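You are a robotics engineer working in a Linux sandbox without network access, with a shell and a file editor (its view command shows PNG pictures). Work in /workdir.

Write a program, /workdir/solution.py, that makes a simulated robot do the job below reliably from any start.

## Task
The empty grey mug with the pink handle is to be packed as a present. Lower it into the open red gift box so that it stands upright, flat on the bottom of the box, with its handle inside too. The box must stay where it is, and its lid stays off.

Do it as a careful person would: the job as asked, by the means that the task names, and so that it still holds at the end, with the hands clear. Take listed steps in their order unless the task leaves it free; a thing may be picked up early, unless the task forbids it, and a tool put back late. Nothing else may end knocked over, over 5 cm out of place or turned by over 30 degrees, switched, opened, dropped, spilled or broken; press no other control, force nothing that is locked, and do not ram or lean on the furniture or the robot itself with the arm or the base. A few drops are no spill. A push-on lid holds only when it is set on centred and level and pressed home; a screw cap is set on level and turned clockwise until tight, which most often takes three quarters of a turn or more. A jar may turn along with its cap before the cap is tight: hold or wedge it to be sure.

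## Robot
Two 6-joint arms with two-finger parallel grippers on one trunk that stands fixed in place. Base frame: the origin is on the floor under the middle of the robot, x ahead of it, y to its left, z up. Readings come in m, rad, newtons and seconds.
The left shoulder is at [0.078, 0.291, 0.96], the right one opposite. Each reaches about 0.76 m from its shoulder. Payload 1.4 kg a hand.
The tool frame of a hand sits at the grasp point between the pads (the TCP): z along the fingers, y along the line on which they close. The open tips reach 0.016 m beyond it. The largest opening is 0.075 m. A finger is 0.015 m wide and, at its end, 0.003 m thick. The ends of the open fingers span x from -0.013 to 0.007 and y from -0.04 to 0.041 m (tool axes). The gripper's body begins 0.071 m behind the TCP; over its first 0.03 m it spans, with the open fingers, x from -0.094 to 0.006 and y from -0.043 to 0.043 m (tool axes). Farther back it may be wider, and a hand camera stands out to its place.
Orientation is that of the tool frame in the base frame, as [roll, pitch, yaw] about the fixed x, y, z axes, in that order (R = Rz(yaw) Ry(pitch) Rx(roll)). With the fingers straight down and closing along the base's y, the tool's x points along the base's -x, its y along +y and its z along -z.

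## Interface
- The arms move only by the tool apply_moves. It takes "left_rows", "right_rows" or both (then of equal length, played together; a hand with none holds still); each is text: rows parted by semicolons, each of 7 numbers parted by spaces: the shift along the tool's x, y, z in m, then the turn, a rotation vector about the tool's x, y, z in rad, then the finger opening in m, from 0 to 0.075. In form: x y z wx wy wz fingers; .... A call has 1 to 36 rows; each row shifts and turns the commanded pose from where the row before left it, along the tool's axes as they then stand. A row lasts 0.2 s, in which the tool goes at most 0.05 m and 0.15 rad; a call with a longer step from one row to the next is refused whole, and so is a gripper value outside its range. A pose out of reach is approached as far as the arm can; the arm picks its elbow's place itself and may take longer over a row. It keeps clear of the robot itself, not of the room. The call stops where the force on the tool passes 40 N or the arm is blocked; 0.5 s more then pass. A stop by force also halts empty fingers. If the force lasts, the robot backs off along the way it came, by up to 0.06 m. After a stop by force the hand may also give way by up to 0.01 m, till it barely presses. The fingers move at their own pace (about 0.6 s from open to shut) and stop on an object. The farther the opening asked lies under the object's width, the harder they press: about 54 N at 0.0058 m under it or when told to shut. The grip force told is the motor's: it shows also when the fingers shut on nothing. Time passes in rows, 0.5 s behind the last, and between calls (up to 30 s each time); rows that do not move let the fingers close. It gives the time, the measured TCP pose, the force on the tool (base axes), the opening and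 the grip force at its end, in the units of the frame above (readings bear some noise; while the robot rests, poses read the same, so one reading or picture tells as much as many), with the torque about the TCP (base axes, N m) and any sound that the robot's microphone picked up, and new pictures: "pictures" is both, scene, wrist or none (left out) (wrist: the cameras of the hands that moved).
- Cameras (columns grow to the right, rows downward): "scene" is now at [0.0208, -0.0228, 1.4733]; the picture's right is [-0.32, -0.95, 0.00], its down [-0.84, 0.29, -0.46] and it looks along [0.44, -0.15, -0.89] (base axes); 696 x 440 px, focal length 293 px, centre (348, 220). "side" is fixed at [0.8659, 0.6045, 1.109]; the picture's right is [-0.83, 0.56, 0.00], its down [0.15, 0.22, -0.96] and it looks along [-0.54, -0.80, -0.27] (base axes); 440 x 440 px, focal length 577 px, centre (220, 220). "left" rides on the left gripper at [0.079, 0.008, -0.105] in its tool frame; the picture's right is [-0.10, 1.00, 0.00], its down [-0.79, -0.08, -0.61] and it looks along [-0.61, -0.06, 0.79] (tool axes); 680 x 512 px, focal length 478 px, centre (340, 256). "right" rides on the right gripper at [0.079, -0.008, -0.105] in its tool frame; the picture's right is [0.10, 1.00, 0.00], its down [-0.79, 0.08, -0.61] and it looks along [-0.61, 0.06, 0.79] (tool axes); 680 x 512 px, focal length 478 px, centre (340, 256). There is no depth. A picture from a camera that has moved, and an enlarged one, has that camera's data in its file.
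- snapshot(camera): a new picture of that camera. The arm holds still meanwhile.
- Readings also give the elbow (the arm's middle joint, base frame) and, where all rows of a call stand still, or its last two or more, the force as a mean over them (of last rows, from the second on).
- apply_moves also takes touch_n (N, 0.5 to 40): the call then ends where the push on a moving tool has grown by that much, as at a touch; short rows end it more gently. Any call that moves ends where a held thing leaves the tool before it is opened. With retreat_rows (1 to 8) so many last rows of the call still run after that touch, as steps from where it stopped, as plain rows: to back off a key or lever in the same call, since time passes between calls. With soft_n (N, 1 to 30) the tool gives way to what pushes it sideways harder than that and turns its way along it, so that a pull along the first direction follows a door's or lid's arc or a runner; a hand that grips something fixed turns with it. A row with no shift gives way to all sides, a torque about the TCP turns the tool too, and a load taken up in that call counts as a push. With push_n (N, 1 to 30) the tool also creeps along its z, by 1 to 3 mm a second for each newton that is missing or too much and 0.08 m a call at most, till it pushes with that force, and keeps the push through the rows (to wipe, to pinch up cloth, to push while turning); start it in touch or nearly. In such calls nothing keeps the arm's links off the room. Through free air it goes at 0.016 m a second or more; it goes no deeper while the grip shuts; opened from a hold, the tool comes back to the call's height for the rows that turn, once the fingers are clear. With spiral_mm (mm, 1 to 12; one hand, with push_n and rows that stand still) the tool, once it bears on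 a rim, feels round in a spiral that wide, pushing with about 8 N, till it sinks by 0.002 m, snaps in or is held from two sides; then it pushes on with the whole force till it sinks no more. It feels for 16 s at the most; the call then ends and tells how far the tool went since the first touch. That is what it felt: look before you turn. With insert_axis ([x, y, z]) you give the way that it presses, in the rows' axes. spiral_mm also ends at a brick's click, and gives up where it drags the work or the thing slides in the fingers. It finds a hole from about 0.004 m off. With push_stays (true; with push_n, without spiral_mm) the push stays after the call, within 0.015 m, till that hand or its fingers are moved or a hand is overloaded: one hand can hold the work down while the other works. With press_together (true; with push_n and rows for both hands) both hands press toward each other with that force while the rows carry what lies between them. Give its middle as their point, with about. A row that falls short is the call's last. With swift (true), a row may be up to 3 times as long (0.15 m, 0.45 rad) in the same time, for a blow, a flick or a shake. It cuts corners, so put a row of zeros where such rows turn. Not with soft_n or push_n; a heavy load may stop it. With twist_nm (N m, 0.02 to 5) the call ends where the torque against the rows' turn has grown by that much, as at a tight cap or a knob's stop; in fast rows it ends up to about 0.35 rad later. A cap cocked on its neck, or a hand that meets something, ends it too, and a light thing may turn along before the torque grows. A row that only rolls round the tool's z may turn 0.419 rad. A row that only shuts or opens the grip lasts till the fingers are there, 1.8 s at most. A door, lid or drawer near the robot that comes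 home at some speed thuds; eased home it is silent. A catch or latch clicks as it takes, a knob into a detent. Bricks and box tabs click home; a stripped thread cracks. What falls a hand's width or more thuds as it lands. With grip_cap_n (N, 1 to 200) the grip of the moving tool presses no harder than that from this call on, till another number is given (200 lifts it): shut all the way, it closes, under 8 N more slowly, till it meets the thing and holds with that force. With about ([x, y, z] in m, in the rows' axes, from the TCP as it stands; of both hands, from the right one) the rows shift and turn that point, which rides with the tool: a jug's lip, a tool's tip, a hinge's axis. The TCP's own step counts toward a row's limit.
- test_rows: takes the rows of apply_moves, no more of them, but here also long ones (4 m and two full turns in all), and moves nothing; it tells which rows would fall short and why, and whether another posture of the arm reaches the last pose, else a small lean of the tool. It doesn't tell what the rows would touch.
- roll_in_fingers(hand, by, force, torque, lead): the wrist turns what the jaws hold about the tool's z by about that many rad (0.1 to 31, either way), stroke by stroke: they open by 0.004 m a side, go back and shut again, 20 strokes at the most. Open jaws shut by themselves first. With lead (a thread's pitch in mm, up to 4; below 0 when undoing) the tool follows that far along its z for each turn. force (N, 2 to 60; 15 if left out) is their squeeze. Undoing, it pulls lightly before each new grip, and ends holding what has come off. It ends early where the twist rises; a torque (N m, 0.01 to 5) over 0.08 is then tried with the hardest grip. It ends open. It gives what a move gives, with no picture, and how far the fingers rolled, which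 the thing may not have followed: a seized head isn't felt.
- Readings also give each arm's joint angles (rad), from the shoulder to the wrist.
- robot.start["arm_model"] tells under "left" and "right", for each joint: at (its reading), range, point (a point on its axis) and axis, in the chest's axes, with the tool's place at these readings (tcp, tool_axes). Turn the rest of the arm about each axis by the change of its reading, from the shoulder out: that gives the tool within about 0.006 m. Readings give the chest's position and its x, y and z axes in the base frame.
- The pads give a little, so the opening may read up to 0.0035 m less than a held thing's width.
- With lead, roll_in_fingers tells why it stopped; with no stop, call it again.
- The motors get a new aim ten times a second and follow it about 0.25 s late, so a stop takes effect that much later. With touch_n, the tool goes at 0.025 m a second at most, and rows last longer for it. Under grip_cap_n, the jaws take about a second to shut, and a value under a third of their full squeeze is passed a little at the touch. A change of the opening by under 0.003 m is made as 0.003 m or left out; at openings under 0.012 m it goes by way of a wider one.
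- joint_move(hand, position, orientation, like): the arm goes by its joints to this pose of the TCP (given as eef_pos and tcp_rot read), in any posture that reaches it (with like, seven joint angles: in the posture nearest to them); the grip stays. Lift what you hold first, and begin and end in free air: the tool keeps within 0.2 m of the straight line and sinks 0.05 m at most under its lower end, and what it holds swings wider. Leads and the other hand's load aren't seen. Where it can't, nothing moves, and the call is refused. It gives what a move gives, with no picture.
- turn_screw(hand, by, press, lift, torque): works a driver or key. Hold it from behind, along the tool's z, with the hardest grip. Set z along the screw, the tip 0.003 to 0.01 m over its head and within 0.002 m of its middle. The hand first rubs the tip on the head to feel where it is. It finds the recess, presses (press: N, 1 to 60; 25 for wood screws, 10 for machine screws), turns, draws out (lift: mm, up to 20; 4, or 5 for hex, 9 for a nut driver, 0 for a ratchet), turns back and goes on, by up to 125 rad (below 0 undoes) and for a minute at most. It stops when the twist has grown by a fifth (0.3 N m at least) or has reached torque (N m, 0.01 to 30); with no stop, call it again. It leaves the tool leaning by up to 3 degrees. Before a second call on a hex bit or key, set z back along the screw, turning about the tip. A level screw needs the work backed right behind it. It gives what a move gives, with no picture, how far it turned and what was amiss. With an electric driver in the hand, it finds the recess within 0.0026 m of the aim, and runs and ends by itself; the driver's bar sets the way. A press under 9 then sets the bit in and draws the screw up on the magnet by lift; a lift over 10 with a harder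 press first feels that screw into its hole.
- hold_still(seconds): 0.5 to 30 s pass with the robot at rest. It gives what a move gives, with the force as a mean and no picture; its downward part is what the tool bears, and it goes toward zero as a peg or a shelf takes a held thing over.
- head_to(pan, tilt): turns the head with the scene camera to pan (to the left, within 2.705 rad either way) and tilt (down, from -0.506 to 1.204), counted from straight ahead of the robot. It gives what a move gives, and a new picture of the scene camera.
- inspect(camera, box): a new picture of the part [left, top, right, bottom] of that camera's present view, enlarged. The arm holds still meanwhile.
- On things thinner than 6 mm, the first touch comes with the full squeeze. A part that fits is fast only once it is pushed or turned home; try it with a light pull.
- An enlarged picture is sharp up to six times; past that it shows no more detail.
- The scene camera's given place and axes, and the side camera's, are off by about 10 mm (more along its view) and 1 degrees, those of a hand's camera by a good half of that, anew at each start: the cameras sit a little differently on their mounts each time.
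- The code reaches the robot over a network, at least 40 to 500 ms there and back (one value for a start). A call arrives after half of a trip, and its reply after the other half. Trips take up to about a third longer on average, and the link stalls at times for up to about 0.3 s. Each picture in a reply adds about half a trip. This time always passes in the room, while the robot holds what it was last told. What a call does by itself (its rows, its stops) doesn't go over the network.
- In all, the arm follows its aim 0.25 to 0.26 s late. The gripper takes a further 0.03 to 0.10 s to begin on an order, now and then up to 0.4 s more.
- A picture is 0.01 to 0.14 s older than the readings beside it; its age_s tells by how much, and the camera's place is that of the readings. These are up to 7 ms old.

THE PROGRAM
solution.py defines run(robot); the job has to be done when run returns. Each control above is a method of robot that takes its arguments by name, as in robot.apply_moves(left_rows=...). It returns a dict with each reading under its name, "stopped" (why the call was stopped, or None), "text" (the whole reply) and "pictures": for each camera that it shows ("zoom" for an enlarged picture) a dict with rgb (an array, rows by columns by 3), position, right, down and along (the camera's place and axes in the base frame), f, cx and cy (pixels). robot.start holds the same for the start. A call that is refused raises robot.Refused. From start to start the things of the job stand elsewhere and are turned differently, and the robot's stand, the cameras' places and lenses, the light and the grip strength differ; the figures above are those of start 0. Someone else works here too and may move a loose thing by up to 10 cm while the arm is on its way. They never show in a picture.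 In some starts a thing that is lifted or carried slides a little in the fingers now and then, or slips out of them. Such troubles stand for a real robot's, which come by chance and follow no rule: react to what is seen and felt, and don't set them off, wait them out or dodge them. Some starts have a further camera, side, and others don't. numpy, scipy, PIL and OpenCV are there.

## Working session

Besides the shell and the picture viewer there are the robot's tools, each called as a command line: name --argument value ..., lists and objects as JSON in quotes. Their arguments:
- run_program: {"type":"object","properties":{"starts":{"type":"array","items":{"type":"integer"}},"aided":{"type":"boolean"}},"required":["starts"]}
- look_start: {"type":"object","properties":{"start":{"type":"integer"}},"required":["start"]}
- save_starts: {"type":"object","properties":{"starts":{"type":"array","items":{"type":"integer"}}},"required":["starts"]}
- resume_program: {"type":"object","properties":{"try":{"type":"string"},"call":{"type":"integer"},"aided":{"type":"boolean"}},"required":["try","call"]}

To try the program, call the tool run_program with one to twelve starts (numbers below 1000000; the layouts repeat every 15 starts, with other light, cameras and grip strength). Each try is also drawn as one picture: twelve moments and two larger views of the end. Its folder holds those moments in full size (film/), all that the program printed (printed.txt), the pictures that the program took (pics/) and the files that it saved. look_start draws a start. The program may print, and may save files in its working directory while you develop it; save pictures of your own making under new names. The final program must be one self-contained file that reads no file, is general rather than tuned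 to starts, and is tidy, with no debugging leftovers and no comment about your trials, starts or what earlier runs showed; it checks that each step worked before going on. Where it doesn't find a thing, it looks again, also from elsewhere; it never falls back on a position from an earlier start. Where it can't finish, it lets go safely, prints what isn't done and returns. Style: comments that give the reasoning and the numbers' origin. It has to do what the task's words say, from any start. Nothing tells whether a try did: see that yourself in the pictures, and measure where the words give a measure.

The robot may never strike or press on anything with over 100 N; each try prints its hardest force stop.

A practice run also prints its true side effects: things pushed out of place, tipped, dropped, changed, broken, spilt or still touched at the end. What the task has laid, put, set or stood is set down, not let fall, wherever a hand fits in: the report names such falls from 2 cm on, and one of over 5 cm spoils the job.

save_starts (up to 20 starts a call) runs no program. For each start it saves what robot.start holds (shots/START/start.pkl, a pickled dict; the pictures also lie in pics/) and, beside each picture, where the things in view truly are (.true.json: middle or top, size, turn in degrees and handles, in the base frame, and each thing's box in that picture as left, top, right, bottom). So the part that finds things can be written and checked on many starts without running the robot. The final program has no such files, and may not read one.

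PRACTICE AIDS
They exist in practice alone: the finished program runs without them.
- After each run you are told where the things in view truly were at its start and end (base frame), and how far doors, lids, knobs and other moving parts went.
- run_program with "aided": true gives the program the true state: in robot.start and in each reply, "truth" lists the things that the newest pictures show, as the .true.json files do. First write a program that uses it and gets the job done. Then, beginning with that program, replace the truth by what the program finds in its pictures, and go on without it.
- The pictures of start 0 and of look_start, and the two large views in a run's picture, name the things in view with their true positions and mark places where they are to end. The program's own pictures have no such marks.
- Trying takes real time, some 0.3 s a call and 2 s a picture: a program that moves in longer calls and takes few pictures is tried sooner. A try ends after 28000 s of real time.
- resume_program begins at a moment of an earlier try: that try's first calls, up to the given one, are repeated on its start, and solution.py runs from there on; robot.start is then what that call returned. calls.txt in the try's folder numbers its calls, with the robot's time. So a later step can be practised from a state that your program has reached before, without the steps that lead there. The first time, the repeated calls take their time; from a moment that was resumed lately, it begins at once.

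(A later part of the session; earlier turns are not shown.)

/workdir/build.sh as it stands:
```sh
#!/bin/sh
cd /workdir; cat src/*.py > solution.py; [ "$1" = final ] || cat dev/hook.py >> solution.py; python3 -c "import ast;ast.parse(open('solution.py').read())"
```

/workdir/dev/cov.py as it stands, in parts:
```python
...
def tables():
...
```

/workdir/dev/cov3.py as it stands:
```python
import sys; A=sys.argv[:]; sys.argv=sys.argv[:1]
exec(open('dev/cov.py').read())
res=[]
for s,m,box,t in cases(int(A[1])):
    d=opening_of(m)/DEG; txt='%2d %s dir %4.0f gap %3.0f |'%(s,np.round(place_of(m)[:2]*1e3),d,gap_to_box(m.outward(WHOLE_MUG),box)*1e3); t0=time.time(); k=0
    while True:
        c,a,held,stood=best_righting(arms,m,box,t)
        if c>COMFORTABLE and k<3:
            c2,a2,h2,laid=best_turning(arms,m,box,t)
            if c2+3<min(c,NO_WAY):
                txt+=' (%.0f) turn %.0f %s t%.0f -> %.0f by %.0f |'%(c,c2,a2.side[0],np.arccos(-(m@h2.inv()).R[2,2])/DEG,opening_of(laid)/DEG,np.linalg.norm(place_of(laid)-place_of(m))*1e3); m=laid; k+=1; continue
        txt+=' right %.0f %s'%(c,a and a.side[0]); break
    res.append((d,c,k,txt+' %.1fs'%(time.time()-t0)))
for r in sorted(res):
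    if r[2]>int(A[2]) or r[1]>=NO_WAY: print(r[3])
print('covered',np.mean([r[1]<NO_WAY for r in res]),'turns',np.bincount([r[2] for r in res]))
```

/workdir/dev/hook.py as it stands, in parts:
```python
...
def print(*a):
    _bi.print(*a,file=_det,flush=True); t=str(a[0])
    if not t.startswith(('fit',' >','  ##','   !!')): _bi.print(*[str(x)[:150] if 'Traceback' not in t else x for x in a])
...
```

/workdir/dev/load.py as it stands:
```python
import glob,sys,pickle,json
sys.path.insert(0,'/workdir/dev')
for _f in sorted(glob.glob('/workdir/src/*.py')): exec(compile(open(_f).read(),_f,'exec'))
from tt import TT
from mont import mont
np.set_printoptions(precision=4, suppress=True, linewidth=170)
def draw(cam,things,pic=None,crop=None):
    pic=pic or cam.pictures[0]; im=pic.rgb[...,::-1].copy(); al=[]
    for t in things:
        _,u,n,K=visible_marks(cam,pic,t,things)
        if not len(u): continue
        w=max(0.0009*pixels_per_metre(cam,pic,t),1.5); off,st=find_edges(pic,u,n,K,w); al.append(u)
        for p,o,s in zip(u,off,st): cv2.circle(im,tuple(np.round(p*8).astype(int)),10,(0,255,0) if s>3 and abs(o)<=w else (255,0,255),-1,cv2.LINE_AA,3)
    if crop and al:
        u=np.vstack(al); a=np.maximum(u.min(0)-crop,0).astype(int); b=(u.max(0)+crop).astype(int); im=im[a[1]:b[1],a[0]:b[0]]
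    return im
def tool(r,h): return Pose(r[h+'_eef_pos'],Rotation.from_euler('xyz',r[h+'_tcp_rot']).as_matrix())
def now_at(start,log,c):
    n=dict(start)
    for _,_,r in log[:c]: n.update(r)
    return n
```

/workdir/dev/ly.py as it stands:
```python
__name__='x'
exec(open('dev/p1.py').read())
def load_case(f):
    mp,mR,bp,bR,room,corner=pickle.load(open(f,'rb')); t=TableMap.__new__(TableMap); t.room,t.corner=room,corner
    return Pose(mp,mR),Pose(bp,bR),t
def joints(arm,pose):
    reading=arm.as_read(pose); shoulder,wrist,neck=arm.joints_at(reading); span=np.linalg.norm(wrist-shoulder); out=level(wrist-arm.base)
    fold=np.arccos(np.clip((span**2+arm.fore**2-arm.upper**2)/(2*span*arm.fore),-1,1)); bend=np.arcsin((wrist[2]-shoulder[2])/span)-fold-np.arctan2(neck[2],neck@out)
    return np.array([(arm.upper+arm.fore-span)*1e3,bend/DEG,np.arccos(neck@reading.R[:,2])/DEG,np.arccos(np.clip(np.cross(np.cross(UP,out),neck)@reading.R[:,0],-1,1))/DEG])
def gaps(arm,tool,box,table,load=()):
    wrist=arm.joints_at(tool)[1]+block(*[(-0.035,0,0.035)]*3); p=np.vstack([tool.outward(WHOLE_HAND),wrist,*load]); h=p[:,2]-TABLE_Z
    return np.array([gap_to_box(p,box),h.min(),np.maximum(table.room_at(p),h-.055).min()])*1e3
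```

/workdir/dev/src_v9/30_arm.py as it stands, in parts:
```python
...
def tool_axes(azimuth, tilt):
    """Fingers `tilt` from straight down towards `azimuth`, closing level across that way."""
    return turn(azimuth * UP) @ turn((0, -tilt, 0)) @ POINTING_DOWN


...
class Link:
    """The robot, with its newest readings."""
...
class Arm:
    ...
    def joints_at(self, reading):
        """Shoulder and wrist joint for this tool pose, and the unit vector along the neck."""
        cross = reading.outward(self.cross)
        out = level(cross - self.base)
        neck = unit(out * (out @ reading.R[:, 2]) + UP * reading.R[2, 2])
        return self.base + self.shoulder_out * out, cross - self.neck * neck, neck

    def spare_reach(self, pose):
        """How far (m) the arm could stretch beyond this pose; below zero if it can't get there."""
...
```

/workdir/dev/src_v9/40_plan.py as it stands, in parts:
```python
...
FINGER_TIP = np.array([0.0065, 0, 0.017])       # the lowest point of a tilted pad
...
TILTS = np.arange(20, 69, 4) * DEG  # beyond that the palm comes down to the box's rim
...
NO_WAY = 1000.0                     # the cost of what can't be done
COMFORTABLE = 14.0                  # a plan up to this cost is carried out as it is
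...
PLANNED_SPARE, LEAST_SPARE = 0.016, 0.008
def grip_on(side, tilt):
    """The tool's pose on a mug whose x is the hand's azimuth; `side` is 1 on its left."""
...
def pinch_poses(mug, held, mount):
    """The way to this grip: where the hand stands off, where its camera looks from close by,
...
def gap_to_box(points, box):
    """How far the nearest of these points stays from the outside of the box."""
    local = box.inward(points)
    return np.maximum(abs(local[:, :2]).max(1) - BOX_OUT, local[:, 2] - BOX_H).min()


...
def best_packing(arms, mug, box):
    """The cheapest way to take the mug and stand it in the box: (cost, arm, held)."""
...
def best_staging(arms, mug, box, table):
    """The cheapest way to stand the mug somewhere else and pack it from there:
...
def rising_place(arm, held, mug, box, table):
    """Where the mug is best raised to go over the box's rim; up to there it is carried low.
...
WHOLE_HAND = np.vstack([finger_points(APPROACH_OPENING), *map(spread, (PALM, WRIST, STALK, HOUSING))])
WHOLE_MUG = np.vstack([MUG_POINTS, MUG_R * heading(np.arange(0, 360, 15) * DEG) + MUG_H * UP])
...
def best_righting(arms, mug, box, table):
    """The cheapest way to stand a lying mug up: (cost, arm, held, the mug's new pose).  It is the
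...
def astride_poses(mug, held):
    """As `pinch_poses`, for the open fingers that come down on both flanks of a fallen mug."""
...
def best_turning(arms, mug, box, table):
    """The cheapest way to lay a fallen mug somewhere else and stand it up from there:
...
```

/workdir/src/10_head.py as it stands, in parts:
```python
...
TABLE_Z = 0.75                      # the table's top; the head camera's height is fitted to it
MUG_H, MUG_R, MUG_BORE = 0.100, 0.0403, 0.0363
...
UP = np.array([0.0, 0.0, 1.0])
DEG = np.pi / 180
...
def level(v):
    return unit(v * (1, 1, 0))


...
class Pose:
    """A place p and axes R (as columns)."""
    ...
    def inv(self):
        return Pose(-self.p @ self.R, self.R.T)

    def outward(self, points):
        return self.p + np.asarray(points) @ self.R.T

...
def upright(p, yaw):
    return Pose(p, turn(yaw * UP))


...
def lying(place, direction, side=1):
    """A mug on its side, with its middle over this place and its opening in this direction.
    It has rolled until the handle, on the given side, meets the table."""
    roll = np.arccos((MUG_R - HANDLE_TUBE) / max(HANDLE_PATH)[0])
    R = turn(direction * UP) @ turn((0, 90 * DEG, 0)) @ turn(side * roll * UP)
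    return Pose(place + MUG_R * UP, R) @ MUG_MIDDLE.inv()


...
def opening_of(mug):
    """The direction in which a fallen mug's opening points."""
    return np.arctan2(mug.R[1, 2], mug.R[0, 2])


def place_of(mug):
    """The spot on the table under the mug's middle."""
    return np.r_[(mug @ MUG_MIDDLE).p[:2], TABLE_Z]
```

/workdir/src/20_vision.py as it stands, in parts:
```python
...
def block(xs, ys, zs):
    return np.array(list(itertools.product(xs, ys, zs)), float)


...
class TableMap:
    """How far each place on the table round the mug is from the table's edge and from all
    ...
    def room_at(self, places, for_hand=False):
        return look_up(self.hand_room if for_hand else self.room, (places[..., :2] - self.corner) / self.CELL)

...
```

```bash
cd /workdir && cat dev/cov.py; cat > dev/why.py <<'E'
import sys; A=sys.argv[:]; sys.argv=sys.argv[:1]
exec(open('dev/cov.py').read())
def parts(arm,tool,box,table):
    wrist=arm.joints_at(tool)[1]+block(*[(-0.035,0,0.035)]*3); pts=np.vstack([tool.outward(WHOLE_HAND),wrist]); h=pts[:,2]-TABLE_Z
    th=np.maximum(table.room_at(pts,True),h-0.055)
    return np.array([arm.spare_reach(tool)-PLANNED_SPARE,gap_to_box(pts,box)-0.004,h.min()-0.008,th.min()-0.002])*1e3
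for f in A[1:]:
    mp,mR,bp,bR,room,corner,hand=pickle.load(open(f,'rb')); mug=Pose(mp,mR); box=Pose(bp,bR); t=TableMap.__new__(TableMap); t.room,t.corner,t.hand_room=room,corner,hand
    print(f,place_of(mug),opening_of(mug)/DEG,box.p); top=np.arctan2(mug.R[2,1],mug.R[2,0]); o=[]
    for arm,side,tilt,roll in itertools.product(arms,(-1,1),TILTS,np.arange(0,57,8)*DEG):
        held=(upright(np.zeros(3),top-side*(90*DEG+roll))@grip_on(side,tilt)).inv(); P=np.array([parts(arm,p,box,t) for p in pinch_poses(mug,held,arm.mount)])
        o.append((np.minimum(P,0).sum(),'pinch %s side %d tilt %.0f roll %.0f'%(arm.side,side,tilt/DEG,roll/DEG),P))
    for x in sorted(o,key=lambda x:-x[0])[:3]: print(x[1],x[2].round().astype(int).tolist())
    o=[]
    for arm,end,tilt in itertools.product(arms,(0,np.pi),TILTS):
        R=tool_axes(opening_of(mug)+end,tilt); held=Pose(place_of(mug)+(MUG_R+0.009)*UP-R@FINGER_TIP,R).inv()@mug; P=np.array([parts(arm,p,box,t) for p in astride_poses(mug,held)])
        o.append((np.minimum(P,0).sum(),'astride %s end %.0f tilt %.0f'%(arm.side,end/DEG,tilt/DEG),P))
    for x in sorted(o,key=lambda x:-x[0])[:3]: print(x[1],x[2].round().astype(int).tolist())
E
python3 dev/why.py runs/039_start120/lying246.pkl runs/039_start125/lying046.pkl
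```

```text
__name__='x'
exec(open('dev/p1.py').read())
exec(open('dev/ly.py').read().split("\n",2)[2])
import os
def pic(f):
    j=json.load(open(f[:-3]+'json')); j['rgb']=cv2.imread(f)[...,::-1]; return j
def tables():
    out={}
    for d in sorted(glob.glob('runs/032_*')+glob.glob('runs/030_*')):
        s=int(d.split('start')[1])%15
        if s in out: continue
        start,log=pickle.load(open(d+'/log.pkl','rb'))
        c0=[i for i,(n,k,r) in enumerate(log) if n=='head_to'][0]
        c=c0+1
        while log[c+1][0]=='inspect': c+=1
        j=pic(sorted(glob.glob(d+'/pics/*_zoom.png'))[c-c0-1])
        txt=[l for l in open(d+'/detail.txt') if ' survey ' in l and l.startswith('fit')][0]
        import re
        P=[np.array(eval(x))/1e3 for x in re.findall(r' p(\[.*?\])',txt)]; Y=[float(x)*DEG for x in re.findall(r' y(-?\d+)',txt)]
        dp,dr=[np.array(eval(x)) for x in re.findall(r'cam(\[.*?\]) (\[.*?\])',txt)[0]]
        p=Picture(j); cam=Camera(Pose(p.told.p+dp/1e3,turn(dr*DEG)@p.told.R),doubt(1,1),[p])
        box,mug=upright(P[0],Y[0]),upright(P[1],Y[1])
        out[s]=(mug,box,TableMap(cam,mug,box))
    return dict(sorted(out.items()))
def cases(n,seed=0):
    rng=np.random.default_rng(seed); out=[]
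    for s,(mug,box,t) in tables().items():
        k=0
        while k<n:
            m=lying(mug.p+np.r_[rng.uniform(-.10,.05),rng.uniform(-.06,.10),0],rng.uniform(-np.pi,np.pi),rng.choice([-1,1]))
            if gap_to_box(m.outward(WHOLE_MUG),box)>0.005 and t.room_at(place_of(m))>0.05: out.append((s,m,box,t)); k+=1
    return out
if len(sys.argv)>1 and sys.argv[1]=='maps':
    ims=[]
    for s,(mug,box,t) in tables().items():
        im=np.dstack([np.clip(t.hand_room*2500,0,255)]*3).astype(np.uint8); im[t.room==0]=(255,100,0); im[t.hand_room==0]=(0,0,255); ims.append(im.transpose(1,0,2)[::-1,::-1])
    while len(ims)%5: ims.append(ims[0]*0)
    cv2.imwrite('/tmp/maps.png',cv2.resize(np.vstack([np.hstack(ims[i:i+5]) for i in range(0,len(ims),5)]),None,fx=1.4,fy=1.4))
elif len(sys.argv)>1 and sys.argv[1]=='run':
    res=[]
    for s,m,box,t in cases(int(sys.argv[2])):
        t0=time.time(); c,a,held,stood=best_righting(arms,m,box,t); d=np.arctan2(m.R[1,2],m.R[0,2])/DEG
        res.append((d,c,'%2d at %s dir %4.0f boxgap %3.0f cost %6.1f'%(s,np.round(place_of(m)[:2]*1e3),d,gap_to_box(m.outward(WHOLE_MUG),box)*1e3,c)+(' %5s tilt %.0f yup %.0f move %.0f %.1fs'%(a.side,np.arccos(-held.R[2,2])/DEG,np.arccos(abs((m@held.inv()).R[2,1]))/DEG,np.linalg.norm(stood.p-place_of(m))*1e3,time.time()-t0) if a else '')))
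    for r in sorted(res): print(r[2])
    print('covered',np.mean([r[1]<NO_WAY for r in res]))
runs/039_start120/lying246.pkl [0.5059 0.1201 0.75  ] 89.22562194475569 [ 0.5369 -0.0803  0.7499]
pinch left side -1 tilt 48 roll 48 [[192, 169, 131, 82], [167, 137, 45, 1], [146, 137, 1, -2], [154, 99, 1, -2]]
pinch left side -1 tilt 48 roll 56 [[157, 157, 142, 93], [144, 136, 48, 7], [124, 137, 0, -2], [133, 99, 0, -2]]
pinch left side -1 tilt 52 roll 40 [[237, 179, 125, 76], [198, 135, 47, 1], [175, 137, 7, -2], [182, 101, 7, -2]]
astride left end 180 tilt 20 [[36, 127, 119, 70], [52, 98, 69, 28], [35, 63, 69, 44], [42, 42, 41, 40]]
astride left end 180 tilt 24 [[37, 132, 119, 70], [54, 104, 69, 28], [41, 65, 69, 47], [48, 45, 41, 41]]
astride left end 180 tilt 28 [[-26, 137, 119, 70], [55, 110, 69, 28], [46, 66, 69, 50], [53, 48, 41, 43]]
runs/039_start125/lying046.pkl [0.5776 0.0869 0.75  ] 88.77647856740005 [ 0.6466 -0.1254  0.75  ]
pinch left side -1 tilt 60 roll 16 [[276, 245, 90, 82], [188, 219, 45, 7], [163, 201, 15, -2], [162, 159, 15, 1]]
pinch left side -1 tilt 60 roll 24 [[258, 244, 105, 82], [180, 218, 48, 10], [154, 200, 15, -2], [153, 158, 15, 1]]
pinch left side -1 tilt 60 roll 32 [[230, 243, 120, 88], [166, 218, 52, 16], [140, 199, 15, -2], [140, 157, 15, 1]]
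astride left end 180 tilt 56 [[-30, 228, 119, 70], [-26, 188, 69, 42], [1, 138, 58, 9], [5, 138, 30, -2]]
astride left end 180 tilt 60 [[-30, 228, 119, 70], [-26, 188, 69, 42], [5, 139, 47, 4], [8, 139, 19, -2]]
astride left end 180 tilt 52 [[-30, 228, 119, 70], [-26, 188, 69, 42], [-2, 134, 69, 20], [2, 134, 41, 1]]
```

resume_program --try "026_start210" --call 75 --aided true

```text
start 210: the program ran to its end; ended at 246 s after 93 calls; force stops 0; side effects: none; picture: runs/043_start210/film.png
truly, at the start (base frame, m): mug middle [0.631, 0.139, 0.8], turned 161.0 degrees; gift box top [0.562, -0.088, 0.754], turned 52.0 degrees; gift box middle [0.562, -0.088, 0.798], turned 52.0 degrees; pen pot middle [0.59, -0.356, 0.799], turned -90.0 degrees; box lid middle [0.59, 0.33, 0.776], turned -90.0 degrees
truly, at the end (base frame, m): mug middle [0.571, -0.087, 0.804], turned 80.0 degrees; gift box top [0.562, -0.088, 0.754], turned 52.0 degrees; pen pot middle [0.59, -0.356, 0.799], turned -90.0 degrees; box lid middle [0.59, 0.33, 0.776], turned -90.0 degrees
truly, parts that move: stapler arm turns from 0 (shut) to 9 (open) degrees: -0 at the start, -0 to -0 on the way, -0 at the end; ink pad lid turns from 0 (shut) to 180 (open) degrees: 180 at the start, 180 to 180 on the way, 180 at the end; kitchen scale tare button slides from 0 (shut) to 2 (open) mm: -0 at the start, -0 to -0 on the way, -0 at the end
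Starting over: the left arm was stopped (stopped in row 3 (left hand): the held thing left the tool; the commanded pose is now the measured one).
Done: the mug stands in the box, handle inside, and the hands are clear.
calls 93 cpu 7
```

```bash
cd /workdir && ./build.sh && cat dev/x_lay.py >> solution.py
```

```text
(no output)
```

run_program --starts '[128,129,130,131,132,133,134,135]' --aided true

```text
start 128: the program ran to its end; ended at 373 s after 233 calls; force stops 0; side effects: mug tipped; picture: runs/044_start128/film.png
truly, at the start (base frame, m): mug middle [0.576, 0.069, 0.8], turned 40.0 degrees; gift box top [0.53, -0.105, 0.754], turned -144.0 degrees; gift box middle [0.53, -0.105, 0.798], turned -144.0 degrees; pen pot middle [0.54, -0.337, 0.799], turned -90.0 degrees; box lid middle [0.54, 0.33, 0.776], turned -90.0 degrees
truly, at the end (base frame, m): mug middle [0.594, 0.224, 0.787], turned 31.0 degrees; gift box top [0.53, -0.105, 0.754], turned -144.0 degrees; box lid middle [0.538, 0.347, 0.776], turned -83.0 degrees; pen pot middle [0.54, -0.337, 0.799], turned -90.0 degrees
truly, parts that move: ink pad lid turns from 0 (shut) to 180 (open) degrees: 180 at the start, 180 to 180 on the way, 180 at the end; stapler arm turns from 0 (shut) to 9 (open) degrees: -0 at the start, -0 to -0 on the way, -0 at the end
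harness: the mug is no longer under the hand
laid towards 135
HARNESS ENDS at call 49
lying at [490.0, 162.0, 750.0] opening 123 handle 34 cost 1000.0 0s
turning cost 11.1 left tilt 52 to [625.0, 42.0, 750.0] opening 123
Starting over: the left arm was stopped (stopped in row 6 (left hand): the held thing left the tool; the commanded pose is now the measured one).
lying at [536.0, 138.0, 750.0] opening 120 handle 31 cost 1000.0 0s
turning cost 35.0 left tilt 40 to [566.0, 168.0, 750.0] opening 140
lying at [566.0, 165.0, 750.0] opening 141 handle 52 cost 27.8 right tilt 64 y_up 2 to [566.0, 165.0, 750.0] 0s
turning cost 37.5 left tilt 44 to [641.0, 195.0, 750.0] opening -179
Starting over: the right arm was stopped (stopped in row 8 (right hand): the held thing left the tool; the commanded pose is now the measured one).
lying at [580.0, 212.0, 750.0] opening 121 handle 32 cost 1000.0 0s
turning cost 51.5 left tilt 44 to [640.0, 212.0, 750.0] opening 141
Starting over: the fingers don't hold the mug.
lying at [563.0, 217.0, 750.0] opening 121 handle 32 cost 1000.0 0s
Starting over: the mug lies where neither arm can stand it up.
lying at [563.0, 217.0, 750.0] opening 121 handle 32 cost 1000.0 0s
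Starting over: the mug lies where neither arm can stand it up.
lying at [563.0, 217.0, 750.0] opening 121 handle 32 cost 1000.0 0s
Not done: the mug is not packed (the mug lies where neither arm can stand it up).
calls 233 cpu 32

start 129: the program ran to its end; ended at 288 s after 202 calls; force stops 0; side effects: none; picture: runs/044_start129/film.png
truly, at the start (base frame, m): mug middle [0.557, 0.02, 0.8], turned -127.0 degrees; gift box top [0.595, -0.158, 0.754], turned -137.0 degrees; box lid middle [0.59, 0.33, 0.776], turned -90.0 degrees; gift box middle [0.595, -0.158, 0.798], turned -137.0 degrees
truly, at the end (base frame, m): mug middle [0.599, -0.179, 0.804], turned -20.0 degrees; box lid middle [0.59, 0.33, 0.776], turned -90.0 degrees; pen pot middle [0.625, -0.4, 0.799], turned -90.0 degrees
truly, parts that move: stapler arm turns from 0 (shut) to 9 (open) degrees: -0 at the start, -0 to -0 on the way, -0 at the end; ink pad lid turns from 0 (shut) to 180 (open) degrees: 180 at the start, 180 to 180 on the way, 180 at the end; kitchen scale tare button slides from 0 (shut) to 2 (open) mm: -0 at the start, -0 to -0 on the way, -0 at the end; punch button slides from 0 (shut) to 6 (open) mm: -0 at the start, -0 to -0 on the way, -0 at the end
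laid towards 60
laid towards 90
laid towards -150
HARNESS ENDS at call 82
lying at [520.0, 11.0, 750.0] opening -169 handle -80 cost 3.5 left tilt 48 y_up 24 to [535.0, 71.0, 750.0] 0s
Done: the mug stands in the box, handle inside, and the hands are clear.
calls 202 cpu 14

start 130: the program ran to its end; ended at 173 s after 120 calls; force stops 0; side effects: mug tipped; mug was dropped, not set down; picture: runs/044_start130/film.png
truly, at the start (base frame, m): mug middle [0.677, 0.061, 0.8], turned -70.0 degrees; gift box middle [0.703, -0.146, 0.798], turned -131.0 degrees; pen pot middle [0.64, -0.478, 0.799], turned -90.0 degrees; box lid middle [0.64, 0.38, 0.776], turned -90.0 degrees
truly, at the end (base frame, m): mug middle [0.663, 0.022, 0.776], turned -26.0 degrees
truly, parts that move: stapler arm turns from 0 (shut) to 9 (open) degrees: -0 at the start, -0 to -0 on the way, -0 at the end; ink pad lid turns from 0 (shut) to 180 (open) degrees: 180 at the start, 180 to 180 on the way, 180 at the end; kitchen scale tare button slides from 0 (shut) to 2 (open) mm: -0 at the start, -0 to -0 on the way, -0 at the end
harness: the mug is no longer under the hand
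harness: the left arm was stopped (stopped in row 17 (left hand): the held thing left the tool; the commanded pose is now the measured one)
laid towards 90
laid towards 75
HARNESS ENDS at call 85
lying at [647.0, 11.0, 750.0] opening -115 handle -26 cost 1000.0 0s
turning cost 1000.0
Starting over: the mug lies where neither arm can stand it up.
lying at [647.0, 11.0, 750.0] opening -115 handle -26 cost 1000.0 0s
turning cost 1000.0
Starting over: the mug lies where neither arm can stand it up.
lying at [647.0, 10.0, 750.0] opening -115 handle -26 cost 1000.0 0s
turning cost 1000.0
Not done: the mug is not packed (the mug lies where neither arm can stand it up).
calls 120 cpu 14

start 131: the program ran to its end; ended at 10 s after 8 calls; force stops 0; side effects: none; picture: runs/044_start131/film.png
truly, at the start (base frame, m): mug middle [0.566, 0.118, 0.8], turned -78.0 degrees; box lid middle [0.59, 0.28, 0.776], turned -90.0 degrees; gift box middle [0.6, -0.055, 0.798], turned 69.0 degrees; pen pot middle [0.59, -0.377, 0.799], turned -90.0 degrees
truly, at the end (base frame, m): mug middle [0.566, 0.118, 0.8], turned -78.0 degrees; pen pot middle [0.59, -0.377, 0.799], turned -90.0 degrees
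Traceback (most recent call last):
  File "solution.py", line 1843, in run
    try: _run(rec)
         ~~~~^^^^^
  File "solution.py", line 1866, in _x
    arm,held=pick; job.pinch(*job.approach(arm,held)); job.lift(); job.rise(TABLE_Z+0.012)
    ^^^^^^^^
TypeError: cannot unpack non-iterable NoneType object

calls 8 cpu 2

start 132: the program ran to its end; ended at 138 s after 77 calls; force stops 0; side effects: none; picture: runs/044_start132/film.png
truly, at the start (base frame, m): mug middle [0.611, 0.026, 0.8], turned 42.0 degrees; gift box middle [0.617, -0.163, 0.798], turned 1.0 degrees; box lid middle [0.64, 0.33, 0.776], turned -90.0 degrees
truly, at the end (base frame, m): mug middle [0.725, -0.036, 0.8], turned 61.0 degrees; pen pot middle [0.64, -0.518, 0.799], turned -90.0 degrees
truly, parts that move: stapler arm turns from 0 (shut) to 9 (open) degrees: -0 at the start, -0 to -0 on the way, -0 at the end; ink pad lid turns from 0 (shut) to 180 (open) degrees: 180 at the start, 180 to 180 on the way, 180 at the end; kitchen scale tare button slides from 0 (shut) to 2 (open) mm: -0 at the start, -0 to -0 on the way, -0 at the end
harness: the mug is no longer under the hand
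laid towards 120
laid towards 120
Traceback (most recent call last):
  File "solution.py", line 1843, in run
    try: _run(rec)
         ~~~~^^^^^
  File "solution.py", line 1866, in _x
    arm,held=pick; job.pinch(*job.approach(arm,held)); job.lift(); job.rise(TABLE_Z+0.012)
    ^^^^^^^^
TypeError: cannot unpack non-iterable NoneType object

calls 77 cpu 6

start 133: the program ran to its end; ended at 121 s after 107 calls; force stops 0; side effects: mug tipped; picture: runs/044_start133/film.png
truly, at the start (base frame, m): mug middle [0.612, 0.029, 0.8], turned -35.0 degrees; gift box top [0.598, -0.191, 0.754], turned 122.0 degrees; gift box middle [0.598, -0.191, 0.798], turned 122.0 degrees; box lid middle [0.64, 0.33, 0.776], turned -90.0 degrees; pen pot middle [0.712, -0.4, 0.799], turned -90.0 degrees
truly, at the end (base frame, m): mug middle [0.723, 0.073, 0.788], turned -39.0 degrees; gift box top [0.598, -0.191, 0.754], turned 122.0 degrees
truly, parts that move: stapler arm turns from 0 (shut) to 9 (open) degrees: -0 at the start, -0 to -0 on the way, -0 at the end; ink pad lid turns from 0 (shut) to 180 (open) degrees: 180 at the start, 180 to 180 on the way, 180 at the end; kitchen scale tare button slides from 0 (shut) to 2 (open) mm: -0 at the start, -0 to -0 on the way, -0 at the end
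laid towards 60
harness: the mug is no longer under the hand
laid towards 60
HARNESS ENDS at call 72
lying at [706.0, 67.0, 750.0] opening 50 handle -39 cost 1000.0 0s
turning cost 1000.0
Starting over: the mug lies where neither arm can stand it up.
lying at [706.0, 66.0, 750.0] opening 50 handle -39 cost 1000.0 0s
turning cost 1000.0
Starting over: the mug lies where neither arm can stand it up.
lying at [706.0, 66.0, 750.0] opening 50 handle -39 cost 1000.0 0s
turning cost 1000.0
Not done: the mug is not packed (the mug lies where neither arm can stand it up).
calls 107 cpu 14

start 134: the program ran to its end; ended at 100 s after 80 calls; force stops 0; side effects: mug tipped; mug was dropped, not set down; picture: runs/044_start134/film.png
truly, at the start (base frame, m): mug middle [0.686, -0.023, 0.8], turned -64.0 degrees; gift box middle [0.546, -0.244, 0.798], turned 149.0 degrees; box lid middle [0.59, 0.33, 0.776], turned -90.0 degrees; pen pot middle [0.59, -0.53, 0.799], turned -90.0 degrees
truly, at the end (base frame, m): mug middle [0.703, -0.121, 0.776], turned -8.0 degrees; pen pot middle [0.59, -0.53, 0.799], turned -90.0 degrees; box lid middle [0.59, 0.33, 0.776], turned -90.0 degrees; gift box middle [0.546, -0.244, 0.798], turned 149.0 degrees
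truly, parts that move: stapler arm turns from 0 (shut) to 9 (open) degrees: -0 at the start, -0 to -0 on the way, -0 at the end; ink pad lid turns from 0 (shut) to 180 (open) degrees: 180 at the start, 180 to 180 on the way, 180 at the end; kitchen scale tare button slides from 0 (shut) to 2 (open) mm: -0 at the start, -0 to -0 on the way, -0 at the end
laid towards 75
HARNESS ENDS at call 45
lying at [679.0, -134.0, 750.0] opening -96 handle -6 cost 1000.0 0s
turning cost 1000.0
Starting over: the mug lies where neither arm can stand it up.
lying at [680.0, -134.0, 750.0] opening -96 handle -6 cost 1000.0 0s
turning cost 1000.0
Starting over: the mug lies where neither arm can stand it up.
lying at [679.0, -134.0, 750.0] opening -96 handle -6 cost 1000.0 0s
turning cost 1000.0
Not done: the mug is not packed (the mug lies where neither arm can stand it up).
calls 80 cpu 11

start 135: the program ran to its end; ended at 84 s after 72 calls; force stops 0; side effects: mug tipped; picture: runs/044_start135/film.png
truly, at the start (base frame, m): mug middle [0.631, 0.139, 0.8], turned 161.0 degrees; gift box middle [0.562, -0.088, 0.798], turned 52.0 degrees; box lid middle [0.59, 0.33, 0.776], turned -90.0 degrees
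truly, at the end (base frame, m): mug middle [0.61, 0.096, 0.788], turned 130.0 degrees; gift box top [0.562, -0.088, 0.754], turned 52.0 degrees; pen pot middle [0.59, -0.356, 0.799], turned -90.0 degrees; box lid middle [0.59, 0.33, 0.776], turned -90.0 degrees
truly, parts that move: stapler arm turns from 0 (shut) to 9 (open) degrees: -0 at the start, -0 to -0 on the way, -0 at the end; ink pad lid turns from 0 (shut) to 180 (open) degrees: 180 at the start, 180 to 180 on the way, 180 at the end
laid towards -150
HARNESS ENDS at call 37
lying at [608.0, 84.0, 750.0] opening -141 handle 130 cost 1000.0 0s
turning cost 1000.0
Starting over: the mug lies where neither arm can stand it up.
lying at [608.0, 83.0, 750.0] opening -141 handle 130 cost 1000.0 0s
turning cost 1000.0
Starting over: the mug lies where neither arm can stand it up.
lying at [608.0, 84.0, 750.0] opening -141 handle 130 cost 1000.0 0s
turning cost 1000.0
Not done: the mug is not packed (the mug lies where neither arm can stand it up).
calls 72 cpu 11
```

```bash
cd /workdir && cat dev/p1.py | head -20; python3 - <<'E'
s=open('/workdir/dev/why.py').read()
s=s.replace("range(0,57,8)","range(0,57,8)").replace("np.arange(0,57,8)","np.arange(-24,89,8)")
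s=s.replace("    mp,mR,","    arms=arms_of(os.path.dirname(f))\n    mp,mR,")
s=s.replace("def parts","""def arms_of(d):
    st=pickle.load(open(d+'/log.pkl','rb'))[0]
    class Rb: start=st
    l=Link(Rb); A=[Arm(l,s) for s in('left','right')]
    for a,b in zip(A,ARMS0): a.mount=b.mount
    return A
ARMS0=arms
def parts""")
open('/workdir/dev/why.py','w').write(s)
E
python3 dev/why.py $(for s in 130 133 134 135; do ls runs/044_start$s/lying* | head -1; done) $(ls runs/044_start128/lying* | sed -n '1p;5p')
```

```text
exec(open('dev/load.py').read())
import time
class FR:
    def __init__(s,st): s.start=st
st=pickle.load(open('shots/0/start.pkl','rb'))
link=Link(FR(st)); arms=[Arm(link,h) for h in('left','right')]
for a in arms: a.mount=a.reading().inv()@Picture(st['pictures'][a.side]).told
def describe(arms,mug,box):
    t=time.time(); c,a,held=best_packing(arms,mug,box)
    if a is None: return 'none %.1fs'%(time.time()-t)
    G=mug@held.inv(); tilt=np.arccos(-G.R[2,2]); az=np.arctan2(G.R[1,2],G.R[0,2]); c2,m=best_seat(a,held,box); T=m@held.inv(); az2=np.arctan2(T.R[1,2],T.R[0,2])
    return 'cost %5.1f (%4.1f) %5s side %2d tilt %2.0f swing %3.0f %3.0f handle %4.0f play %.1f spare %.0f %.0f gap %.0f  %.1fs'%(c,c2,a.side,np.sign(np.cross(heading(az),G.p-mug.p)[2]),tilt/DEG,(az-a.azimuth_to(mug.p))/DEG,(az2-a.azimuth_to(box.p))/DEG,wrap(mug.yaw-az)/DEG,seat(box,m.yaw,lowered_points(held))[1]*1e3,a.spare_reach(G.shifted(CARRY_HEIGHT*UP))*1e3,a.spare_reach(T.shifted(CARRY_HEIGHT*UP))*1e3,gap_to_box(T.outward(HAND_POINTS),box)*1e3,time.time()-t)
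def truth(s):
    (x,y,w),(bx,by,bw)=TT[s]; w=(w+17)*DEG
    return upright(np.array([x,y,.75])-.019*heading(w),w),upright((bx,by,.75),bw*DEG)
if __name__=='__main__':
  for s in TT: print(s,describe(arms,*truth(s)))
runs/044_start130/lying042.pkl [0.6467 0.0107 0.75  ] -114.98650878770977 [ 0.6991 -0.1611  0.7496]
pinch right side 1 tilt 48 roll 16 [[244, 84, 92, 79], [166, 16, 46, 28], [143, 8, 17, 38], [110, 4, 15, 2]]
pinch right side 1 tilt 52 roll 16 [[245, 90, 94, 79], [168, 19, 49, 28], [145, 10, 19, 37], [113, 6, 18, 1]]
pinch right side 1 tilt 56 roll 16 [[244, 97, 96, 76], [169, 25, 51, 28], [145, 15, 21, 37], [113, 11, 20, 1]]
astride right end 180 tilt 60 [[-10, 27, 119, 76], [-20, 16, 69, 33], [11, 17, 47, 19], [13, 6, 19, 1]]
astride right end 180 tilt 64 [[-10, 27, 119, 76], [-20, 16, 69, 33], [22, 13, 36, 19], [24, 5, 8, 1]]
astride right end 180 tilt 56 [[-10, 27, 119, 76], [-20, 16, 69, 33], [0, 17, 58, 19], [2, 9, 30, 1]]
runs/044_start133/lying054.pkl [0.7057 0.0666 0.75  ] 50.133551665070925 [ 0.5971 -0.2057  0.7495]
pinch left side -1 tilt 68 roll 0 [[-50, 231, 67, 18], [-101, 236, 47, -2], [-83, 237, 21, -2], [-60, 200, 20, -2]]
pinch left side -1 tilt 68 roll 8 [[-67, 229, 83, 34], [-105, 236, 50, 10], [-84, 231, 24, 5], [-60, 202, 23, 6]]
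pinch left side -1 tilt 64 roll 0 [[-49, 232, 67, 18], [-100, 235, 47, -2], [-94, 237, 21, -2], [-70, 199, 20, -2]]
astride right end 0 tilt 68 [[-42, 36, 119, 160], [-64, 36, 69, 121], [-15, 34, 25, 102], [-16, 34, -3, 98]]
astride right end 0 tilt 64 [[-42, 36, 119, 160], [-64, 36, 69, 121], [-26, 34, 36, 102], [-25, 34, 8, 96]]
astride right end 0 tilt 60 [[-42, 36, 119, 160], [-64, 36, 69, 121], [-38, 34, 47, 98], [-36, 34, 19, 95]]
runs/044_start134/lying042.pkl [ 0.6789 -0.1335  0.75  ] -95.95449308380648 [ 0.5358 -0.2558  0.7496]
pinch right side 1 tilt 68 roll 56 [[50, 68, 160, 122], [24, 4, 66, 33], [6, -2, 20, 34], [3, -8, 20, 8]]
pinch right side 1 tilt 60 roll 56 [[50, 69, 161, 123], [25, 5, 66, 34], [0, -8, 18, 27], [-1, -4, 18, 9]]
pinch right side 1 tilt 64 roll 56 [[50, 69, 160, 123], [24, 4, 66, 33], [4, -7, 21, 31], [1, -8, 21, 8]]
astride right end 180 tilt 68 [[-103, 28, 119, 75], [-91, 10, 69, 35], [-63, 10, 25, 19], [-61, -8, -3, 1]]
astride right end 180 tilt 64 [[-103, 28, 119, 75], [-91, 10, 69, 35], [-67, 13, 36, 19], [-65, -6, 8, 1]]
astride right end 180 tilt 60 [[-103, 28, 119, 75], [-91, 10, 69, 35], [-71, 18, 47, 19], [-68, 2, 19, 1]]
runs/044_start135/lying042.pkl [0.6081 0.0837 0.75  ] -140.55506327873772 [ 0.5503 -0.0833  0.7495]
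pinch left side 1 tilt 68 roll 16 [[283, 89, 98, 129], [191, 14, 53, 104], [172, -3, 26, 82], [161, 11, 25, 53]]
pinch left side 1 tilt 68 roll 24 [[264, 86, 113, 151], [182, 15, 56, 103], [163, -3, 28, 87], [152, 9, 27, 64]]
pinch left side 1 tilt 64 roll 16 [[283, 90, 98, 132], [191, 14, 53, 104], [169, -3, 24, 90], [158, 10, 23, 58]]
astride right end 180 tilt 60 [[44, 27, 119, 183], [21, -11, 69, 154], [47, 4, 47, 139], [48, 2, 19, 130]]
astride right end 180 tilt 56 [[44, 27, 119, 183], [21, -11, 69, 154], [33, 4, 58, 133], [35, 4, 30, 123]]
astride right end 180 tilt 48 [[44, 27, 119, 183], [21, -11, 69, 154], [2, 5, 69, 127], [6, 3, 41, 115]]
runs/044_start128/lying048.pkl [0.4896 0.1624 0.75  ] 122.91047522666582 [ 0.5171 -0.0982  0.7496]
pinch right side -1 tilt 68 roll 0 [[-26, 258, 69, 77], [-24, 232, 48, 25], [-10, 192, 22, 4], [11, 153, 21, 4]]
pinch right side -1 tilt 68 roll 8 [[-26, 256, 86, 77], [-26, 231, 53, 26], [-9, 191, 27, 1], [11, 152, 26, 4]]
pinch right side -1 tilt 64 roll 0 [[-26, 258, 69, 77], [-24, 232, 48, 26], [-20, 203, 22, 5], [2, 162, 21, 4]]
astride left end 180 tilt 20 [[142, 223, 119, 70], [143, 183, 69, 20], [80, 85, 69, 20], [88, 85, 41, 11]]
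astride left end 180 tilt 24 [[151, 230, 119, 70], [154, 190, 69, 20], [94, 91, 69, 20], [102, 91, 41, 11]]
astride left end 180 tilt 28 [[160, 237, 119, 70], [165, 198, 69, 20], [108, 99, 69, 20], [116, 99, 41, 11]]
runs/044_start128/lying128.pkl [0.563 0.217 0.75 ] 121.22884989822126 [ 0.5168 -0.0985  0.7497]
pinch left side -1 tilt 52 roll 24 [[365, 257, 108, 75], [282, 229, 51, 2], [254, 227, 18, -2], [237, 185, 17, -2]]
pinch left side -1 tilt 52 roll 32 [[338, 255, 121, 79], [272, 229, 53, 4], [244, 227, 17, -2], [227, 185, 15, -2]]
pinch left side -1 tilt 56 roll 24 [[369, 256, 111, 78], [288, 229, 54, 5], [259, 226, 21, -2], [241, 183, 20, -2]]
astride left end 180 tilt 20 [[67, 223, 119, 70], [70, 186, 69, 20], [19, 96, 69, 20], [26, 96, 41, 4]]
astride left end 180 tilt 24 [[74, 230, 119, 70], [78, 191, 69, 20], [31, 98, 69, 20], [37, 98, 41, 4]]
astride left end 180 tilt 28 [[80, 237, 119, 70], [86, 199, 69, 20], [42, 106, 69, 20], [49, 106, 41, 4]]
```

```bash
cd /workdir && cp -r src dev/src_v10 && (time python3 dev/cov3.py 5 9) 2>&1 | cut -c1-150
```

```text
 9 [603.  17.] dir -118 gap  36 | right 1000 None 0.2s
11 [563. 142.] dir  -94 gap  47 | right 1000 None 0.2s
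 8 [592. 110.] dir  -74 gap  52 | (1000) turn 59 l t44 -> -94 by 95 | right 1000 None 4.5s
 1 [646. 133.] dir  -64 gap  76 | right 1000 None 2.2s
 4 [665.  91.] dir  -56 gap  82 | (1000) turn 75 l t56 -> -76 by 81 | right 1000 None 7.7s
13 [622.  77.] dir  -52 gap  94 | (1000) turn 69 l t56 -> -72 by 95 | right 1000 None 7.4s
 1 [681.  96.] dir  -39 gap  44 | (1000) turn 74 l t52 -> -79 by 76 | right 1000 None 3.0s
13 [601. -10.] dir  -27 gap  25 | (1000) turn 64 l t60 -> -87 by 47 | right 1000 None 4.2s
11 [574. 105.] dir  -17 gap   6 | (1000) turn 72 l t48 -> -77 by 42 | right 1000 None 2.9s
14 [677.  -1.] dir  -13 gap 175 | right 1000 None 0.1s
12 [617.   3.] dir  -12 gap  63 | (1000) turn 69 l t52 -> -72 by 30 | right 1000 None 8.6s
 5 [621. 115.] dir   -1 gap 115 | (1000) turn 65 l t56 -> -81 by 81 | right 1000 None 4.0s
10 [655.  94.] dir   32 gap  58 | right 1000 None 0.1s
11 [567. 112.] dir   32 gap  15 | (1000) turn 76 l t32 -> -68 by 34 | (1000) turn 61 l t40 -> -88 by 62 | (1000) turn 55 l t24 -> -108 by 0 | right 10
14 [681. -67.] dir   45 gap 118 | right 1000 None 0.1s
 0 [572. 175.] dir   53 gap  97 | right 1000 None 0.1s
 1 [695. 146.] dir   68 gap  92 | right 1000 None 0.1s
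 5 [592.  65.] dir   76 gap  76 | right 1000 None 0.2s
12 [595.  74.] dir   93 gap 134 | right 1000 None 0.2s
 5 [562. 160.] dir   96 gap 177 | right 1000 None 0.2s
covered 0.7333333333333333 turns [43 31  0  1]

real	2m1.614s
user	2m1.563s
sys	0m0.167s
```

```bash
cd /workdir && cat > dev/cov4.py <<'E'
import sys; A=sys.argv[:]; sys.argv=sys.argv[:1]
exec(open('dev/cov.py').read())
if os.path.exists('dev/side_cases.pkl'): C=pickle.load(open('dev/side_cases.pkl','rb'))
else:
    rng=np.random.default_rng(1); C=[]
    for s,(mug,box,t) in tables().items():
        c,a,held=best_packing(arms,mug,box)
        if c>COMFORTABLE:
            st=best_staging(arms,mug,box,t)
            if st[0]<NO_WAY: mug=st[3]; c,a,held=best_packing(arms,mug,box)
        r=rising_place(a,held,mug,box,t); aside=level(r.R@held.inv().p); k=0; n=0
        while k<4 and n<200:
            n+=1; d=np.arctan2(aside[1],aside[0])+rng.normal()*25*DEG+np.pi*(k%2)
            m=lying(np.r_[r.p[:2],TABLE_Z]+aside*rng.uniform(0.02,0.09)+np.r_[rng.normal(size=2)*0.02,0],d,rng.choice([-1,1]))
            if gap_to_box(m.outward(WHOLE_MUG),box)>0.005 and t.room_at(place_of(m))>0.05: C.append((s,m.p,m.R,box.p,box.R,t.room,t.corner,t.hand_room)); k+=1
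    pickle.dump(C,open('dev/side_cases.pkl','wb'))
res=[]
for i,(s,mp,mR,bp,bR,room,corner,hand) in enumerate(C):
    if i%2!=int(A[1]): continue
    m,box=Pose(mp,mR),Pose(bp,bR); t=TableMap.__new__(TableMap); t.room,t.corner,t.hand_room=room,corner,hand
    d=opening_of(m)/DEG; txt='%2d %2d %s dir %4.0f gap %3.0f |'%(i,s,np.round(place_of(m)[:2]*1e3),d,gap_to_box(m.outward(WHOLE_MUG),box)*1e3); t0=time.time(); k=0
    while True:
        c,a,held,stood=best_righting(arms,m,box,t)
        if c>COMFORTABLE and k<3:
            c2,a2,h2,laid=best_turning(arms,m,box,t)
            if c2+3<min(c,NO_WAY):
                txt+=' (%.0f) turn %.0f %s t%.0f -> %.0f by %.0f |'%(c,c2,a2.side[0],np.arccos(-(m@h2.inv()).R[2,2])/DEG,opening_of(laid)/DEG,np.linalg.norm(place_of(laid)-place_of(m))*1e3); m=laid; k+=1; continue
        txt+=' right %.0f %s'%(c,a and a.side[0]); break
    res.append((d,c,k,txt+' %.1fs'%(time.time()-t0)))
for r in sorted(res):
    if r[1]>=NO_WAY: print(r[3])
print('covered',np.mean([r[1]<NO_WAY for r in res]),'turns',np.bincount([r[2] for r in res]))
E
python3 dev/cov4.py 0 | cut -c1-130; python3 dev/cov4.py 1 | cut -c1-130
```

```text
 2  0 [605.  68.] dir -143 gap  24 | right 1000 None 0.3s
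44 11 [622. 106.] dir -141 gap  29 | right 1000 None 0.2s
 0  0 [599.  61.] dir -120 gap  21 | right 1000 None 0.2s
46 11 [624. 104.] dir  -98 gap  34 | right 1000 None 0.2s
36  9 [550.  20.] dir  -95 gap  33 | right 1000 None 0.2s
16  4 [595.  -2.] dir  -84 gap  11 | right 1000 None 0.2s
 4  1 [630.  84.] dir  -84 gap  42 | right 1000 None 0.2s
24  6 [584. -20.] dir  -70 gap   8 | (1000) turn 61 l t52 -> -90 by 108 | right 1000 None 8.8s
 6  1 [603.  56.] dir  -69 gap  28 | right 1000 None 3.2s
52 13 [589. -15.] dir  -67 gap  36 | (1000) turn 65 l t60 -> -87 by 45 | right 1000 None 4.5s
58 14 [ 608. -118.] dir  -63 gap  34 | right 1000 None 0.1s
14  3 [ 606. -184.] dir  -49 gap  52 | right 1000 None 0.1s
54 13 [644. -30.] dir  -46 gap   9 | (1000) turn 66 l t64 -> -86 by 96 | right 1000 None 3.5s
18  4 [607.  16.] dir  -40 gap  24 | (1000) turn 65 l t60 -> -80 by 47 | right 1000 None 4.1s
26  6 [573.  42.] dir  -40 gap  58 | (1000) turn 57 l t60 -> -100 by 47 | right 1000 None 5.2s
32  8 [549.  93.] dir   48 gap  34 | (1000) turn 73 r t44 -> 68 by 54 | (1000) turn 65 r t60 -> 88 by 45 | right 1000 None 6.9s
22  5 [587. 120.] dir  101 gap 134 | right 1000 None 0.2s
covered 0.43333333333333335 turns [15 13  2]
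49 12 [567.  23.] dir  -69 gap  74 | (1000) turn 61 l t60 -> -89 by 0 | right 1000 None 4.2s
21  5 [585.  45.] dir  -61 gap  52 | (1000) turn 64 l t56 -> -81 by 0 | right 1000 None 5.0s
23  5 [578. 105.] dir  -52 gap 111 | (1000) turn 69 l t60 -> -92 by 60 | right 1000 None 4.8s
51 12 [565.  24.] dir  -27 gap  67 | (1000) turn 62 l t60 -> -87 by 0 | right 1000 None 4.8s
45 11 [585. 110.] dir   27 gap  19 | (1000) turn 75 l t36 -> -73 by 34 | (1000) turn 59 l t36 -> -93 by 62 | right 1000 None 7.6s
 3  0 [613.  78.] dir   30 gap  35 | (1000) turn 81 l t48 -> -70 by 85 | (1000) turn 61 l t44 -> -90 by 0 | right 1000 None 8.0s
15  3 [ 644. -234.] dir   58 gap  33 | right 1000 None 0.1s
 5  1 [650.  36.] dir   65 gap   8 | right 1000 None 0.1s
47 11 [601.  87.] dir   79 gap  12 | right 1000 None 0.2s
 7  1 [639.  37.] dir   91 gap   5 | right 1000 None 0.2s
covered 0.6666666666666666 turns [18 10  2]
```

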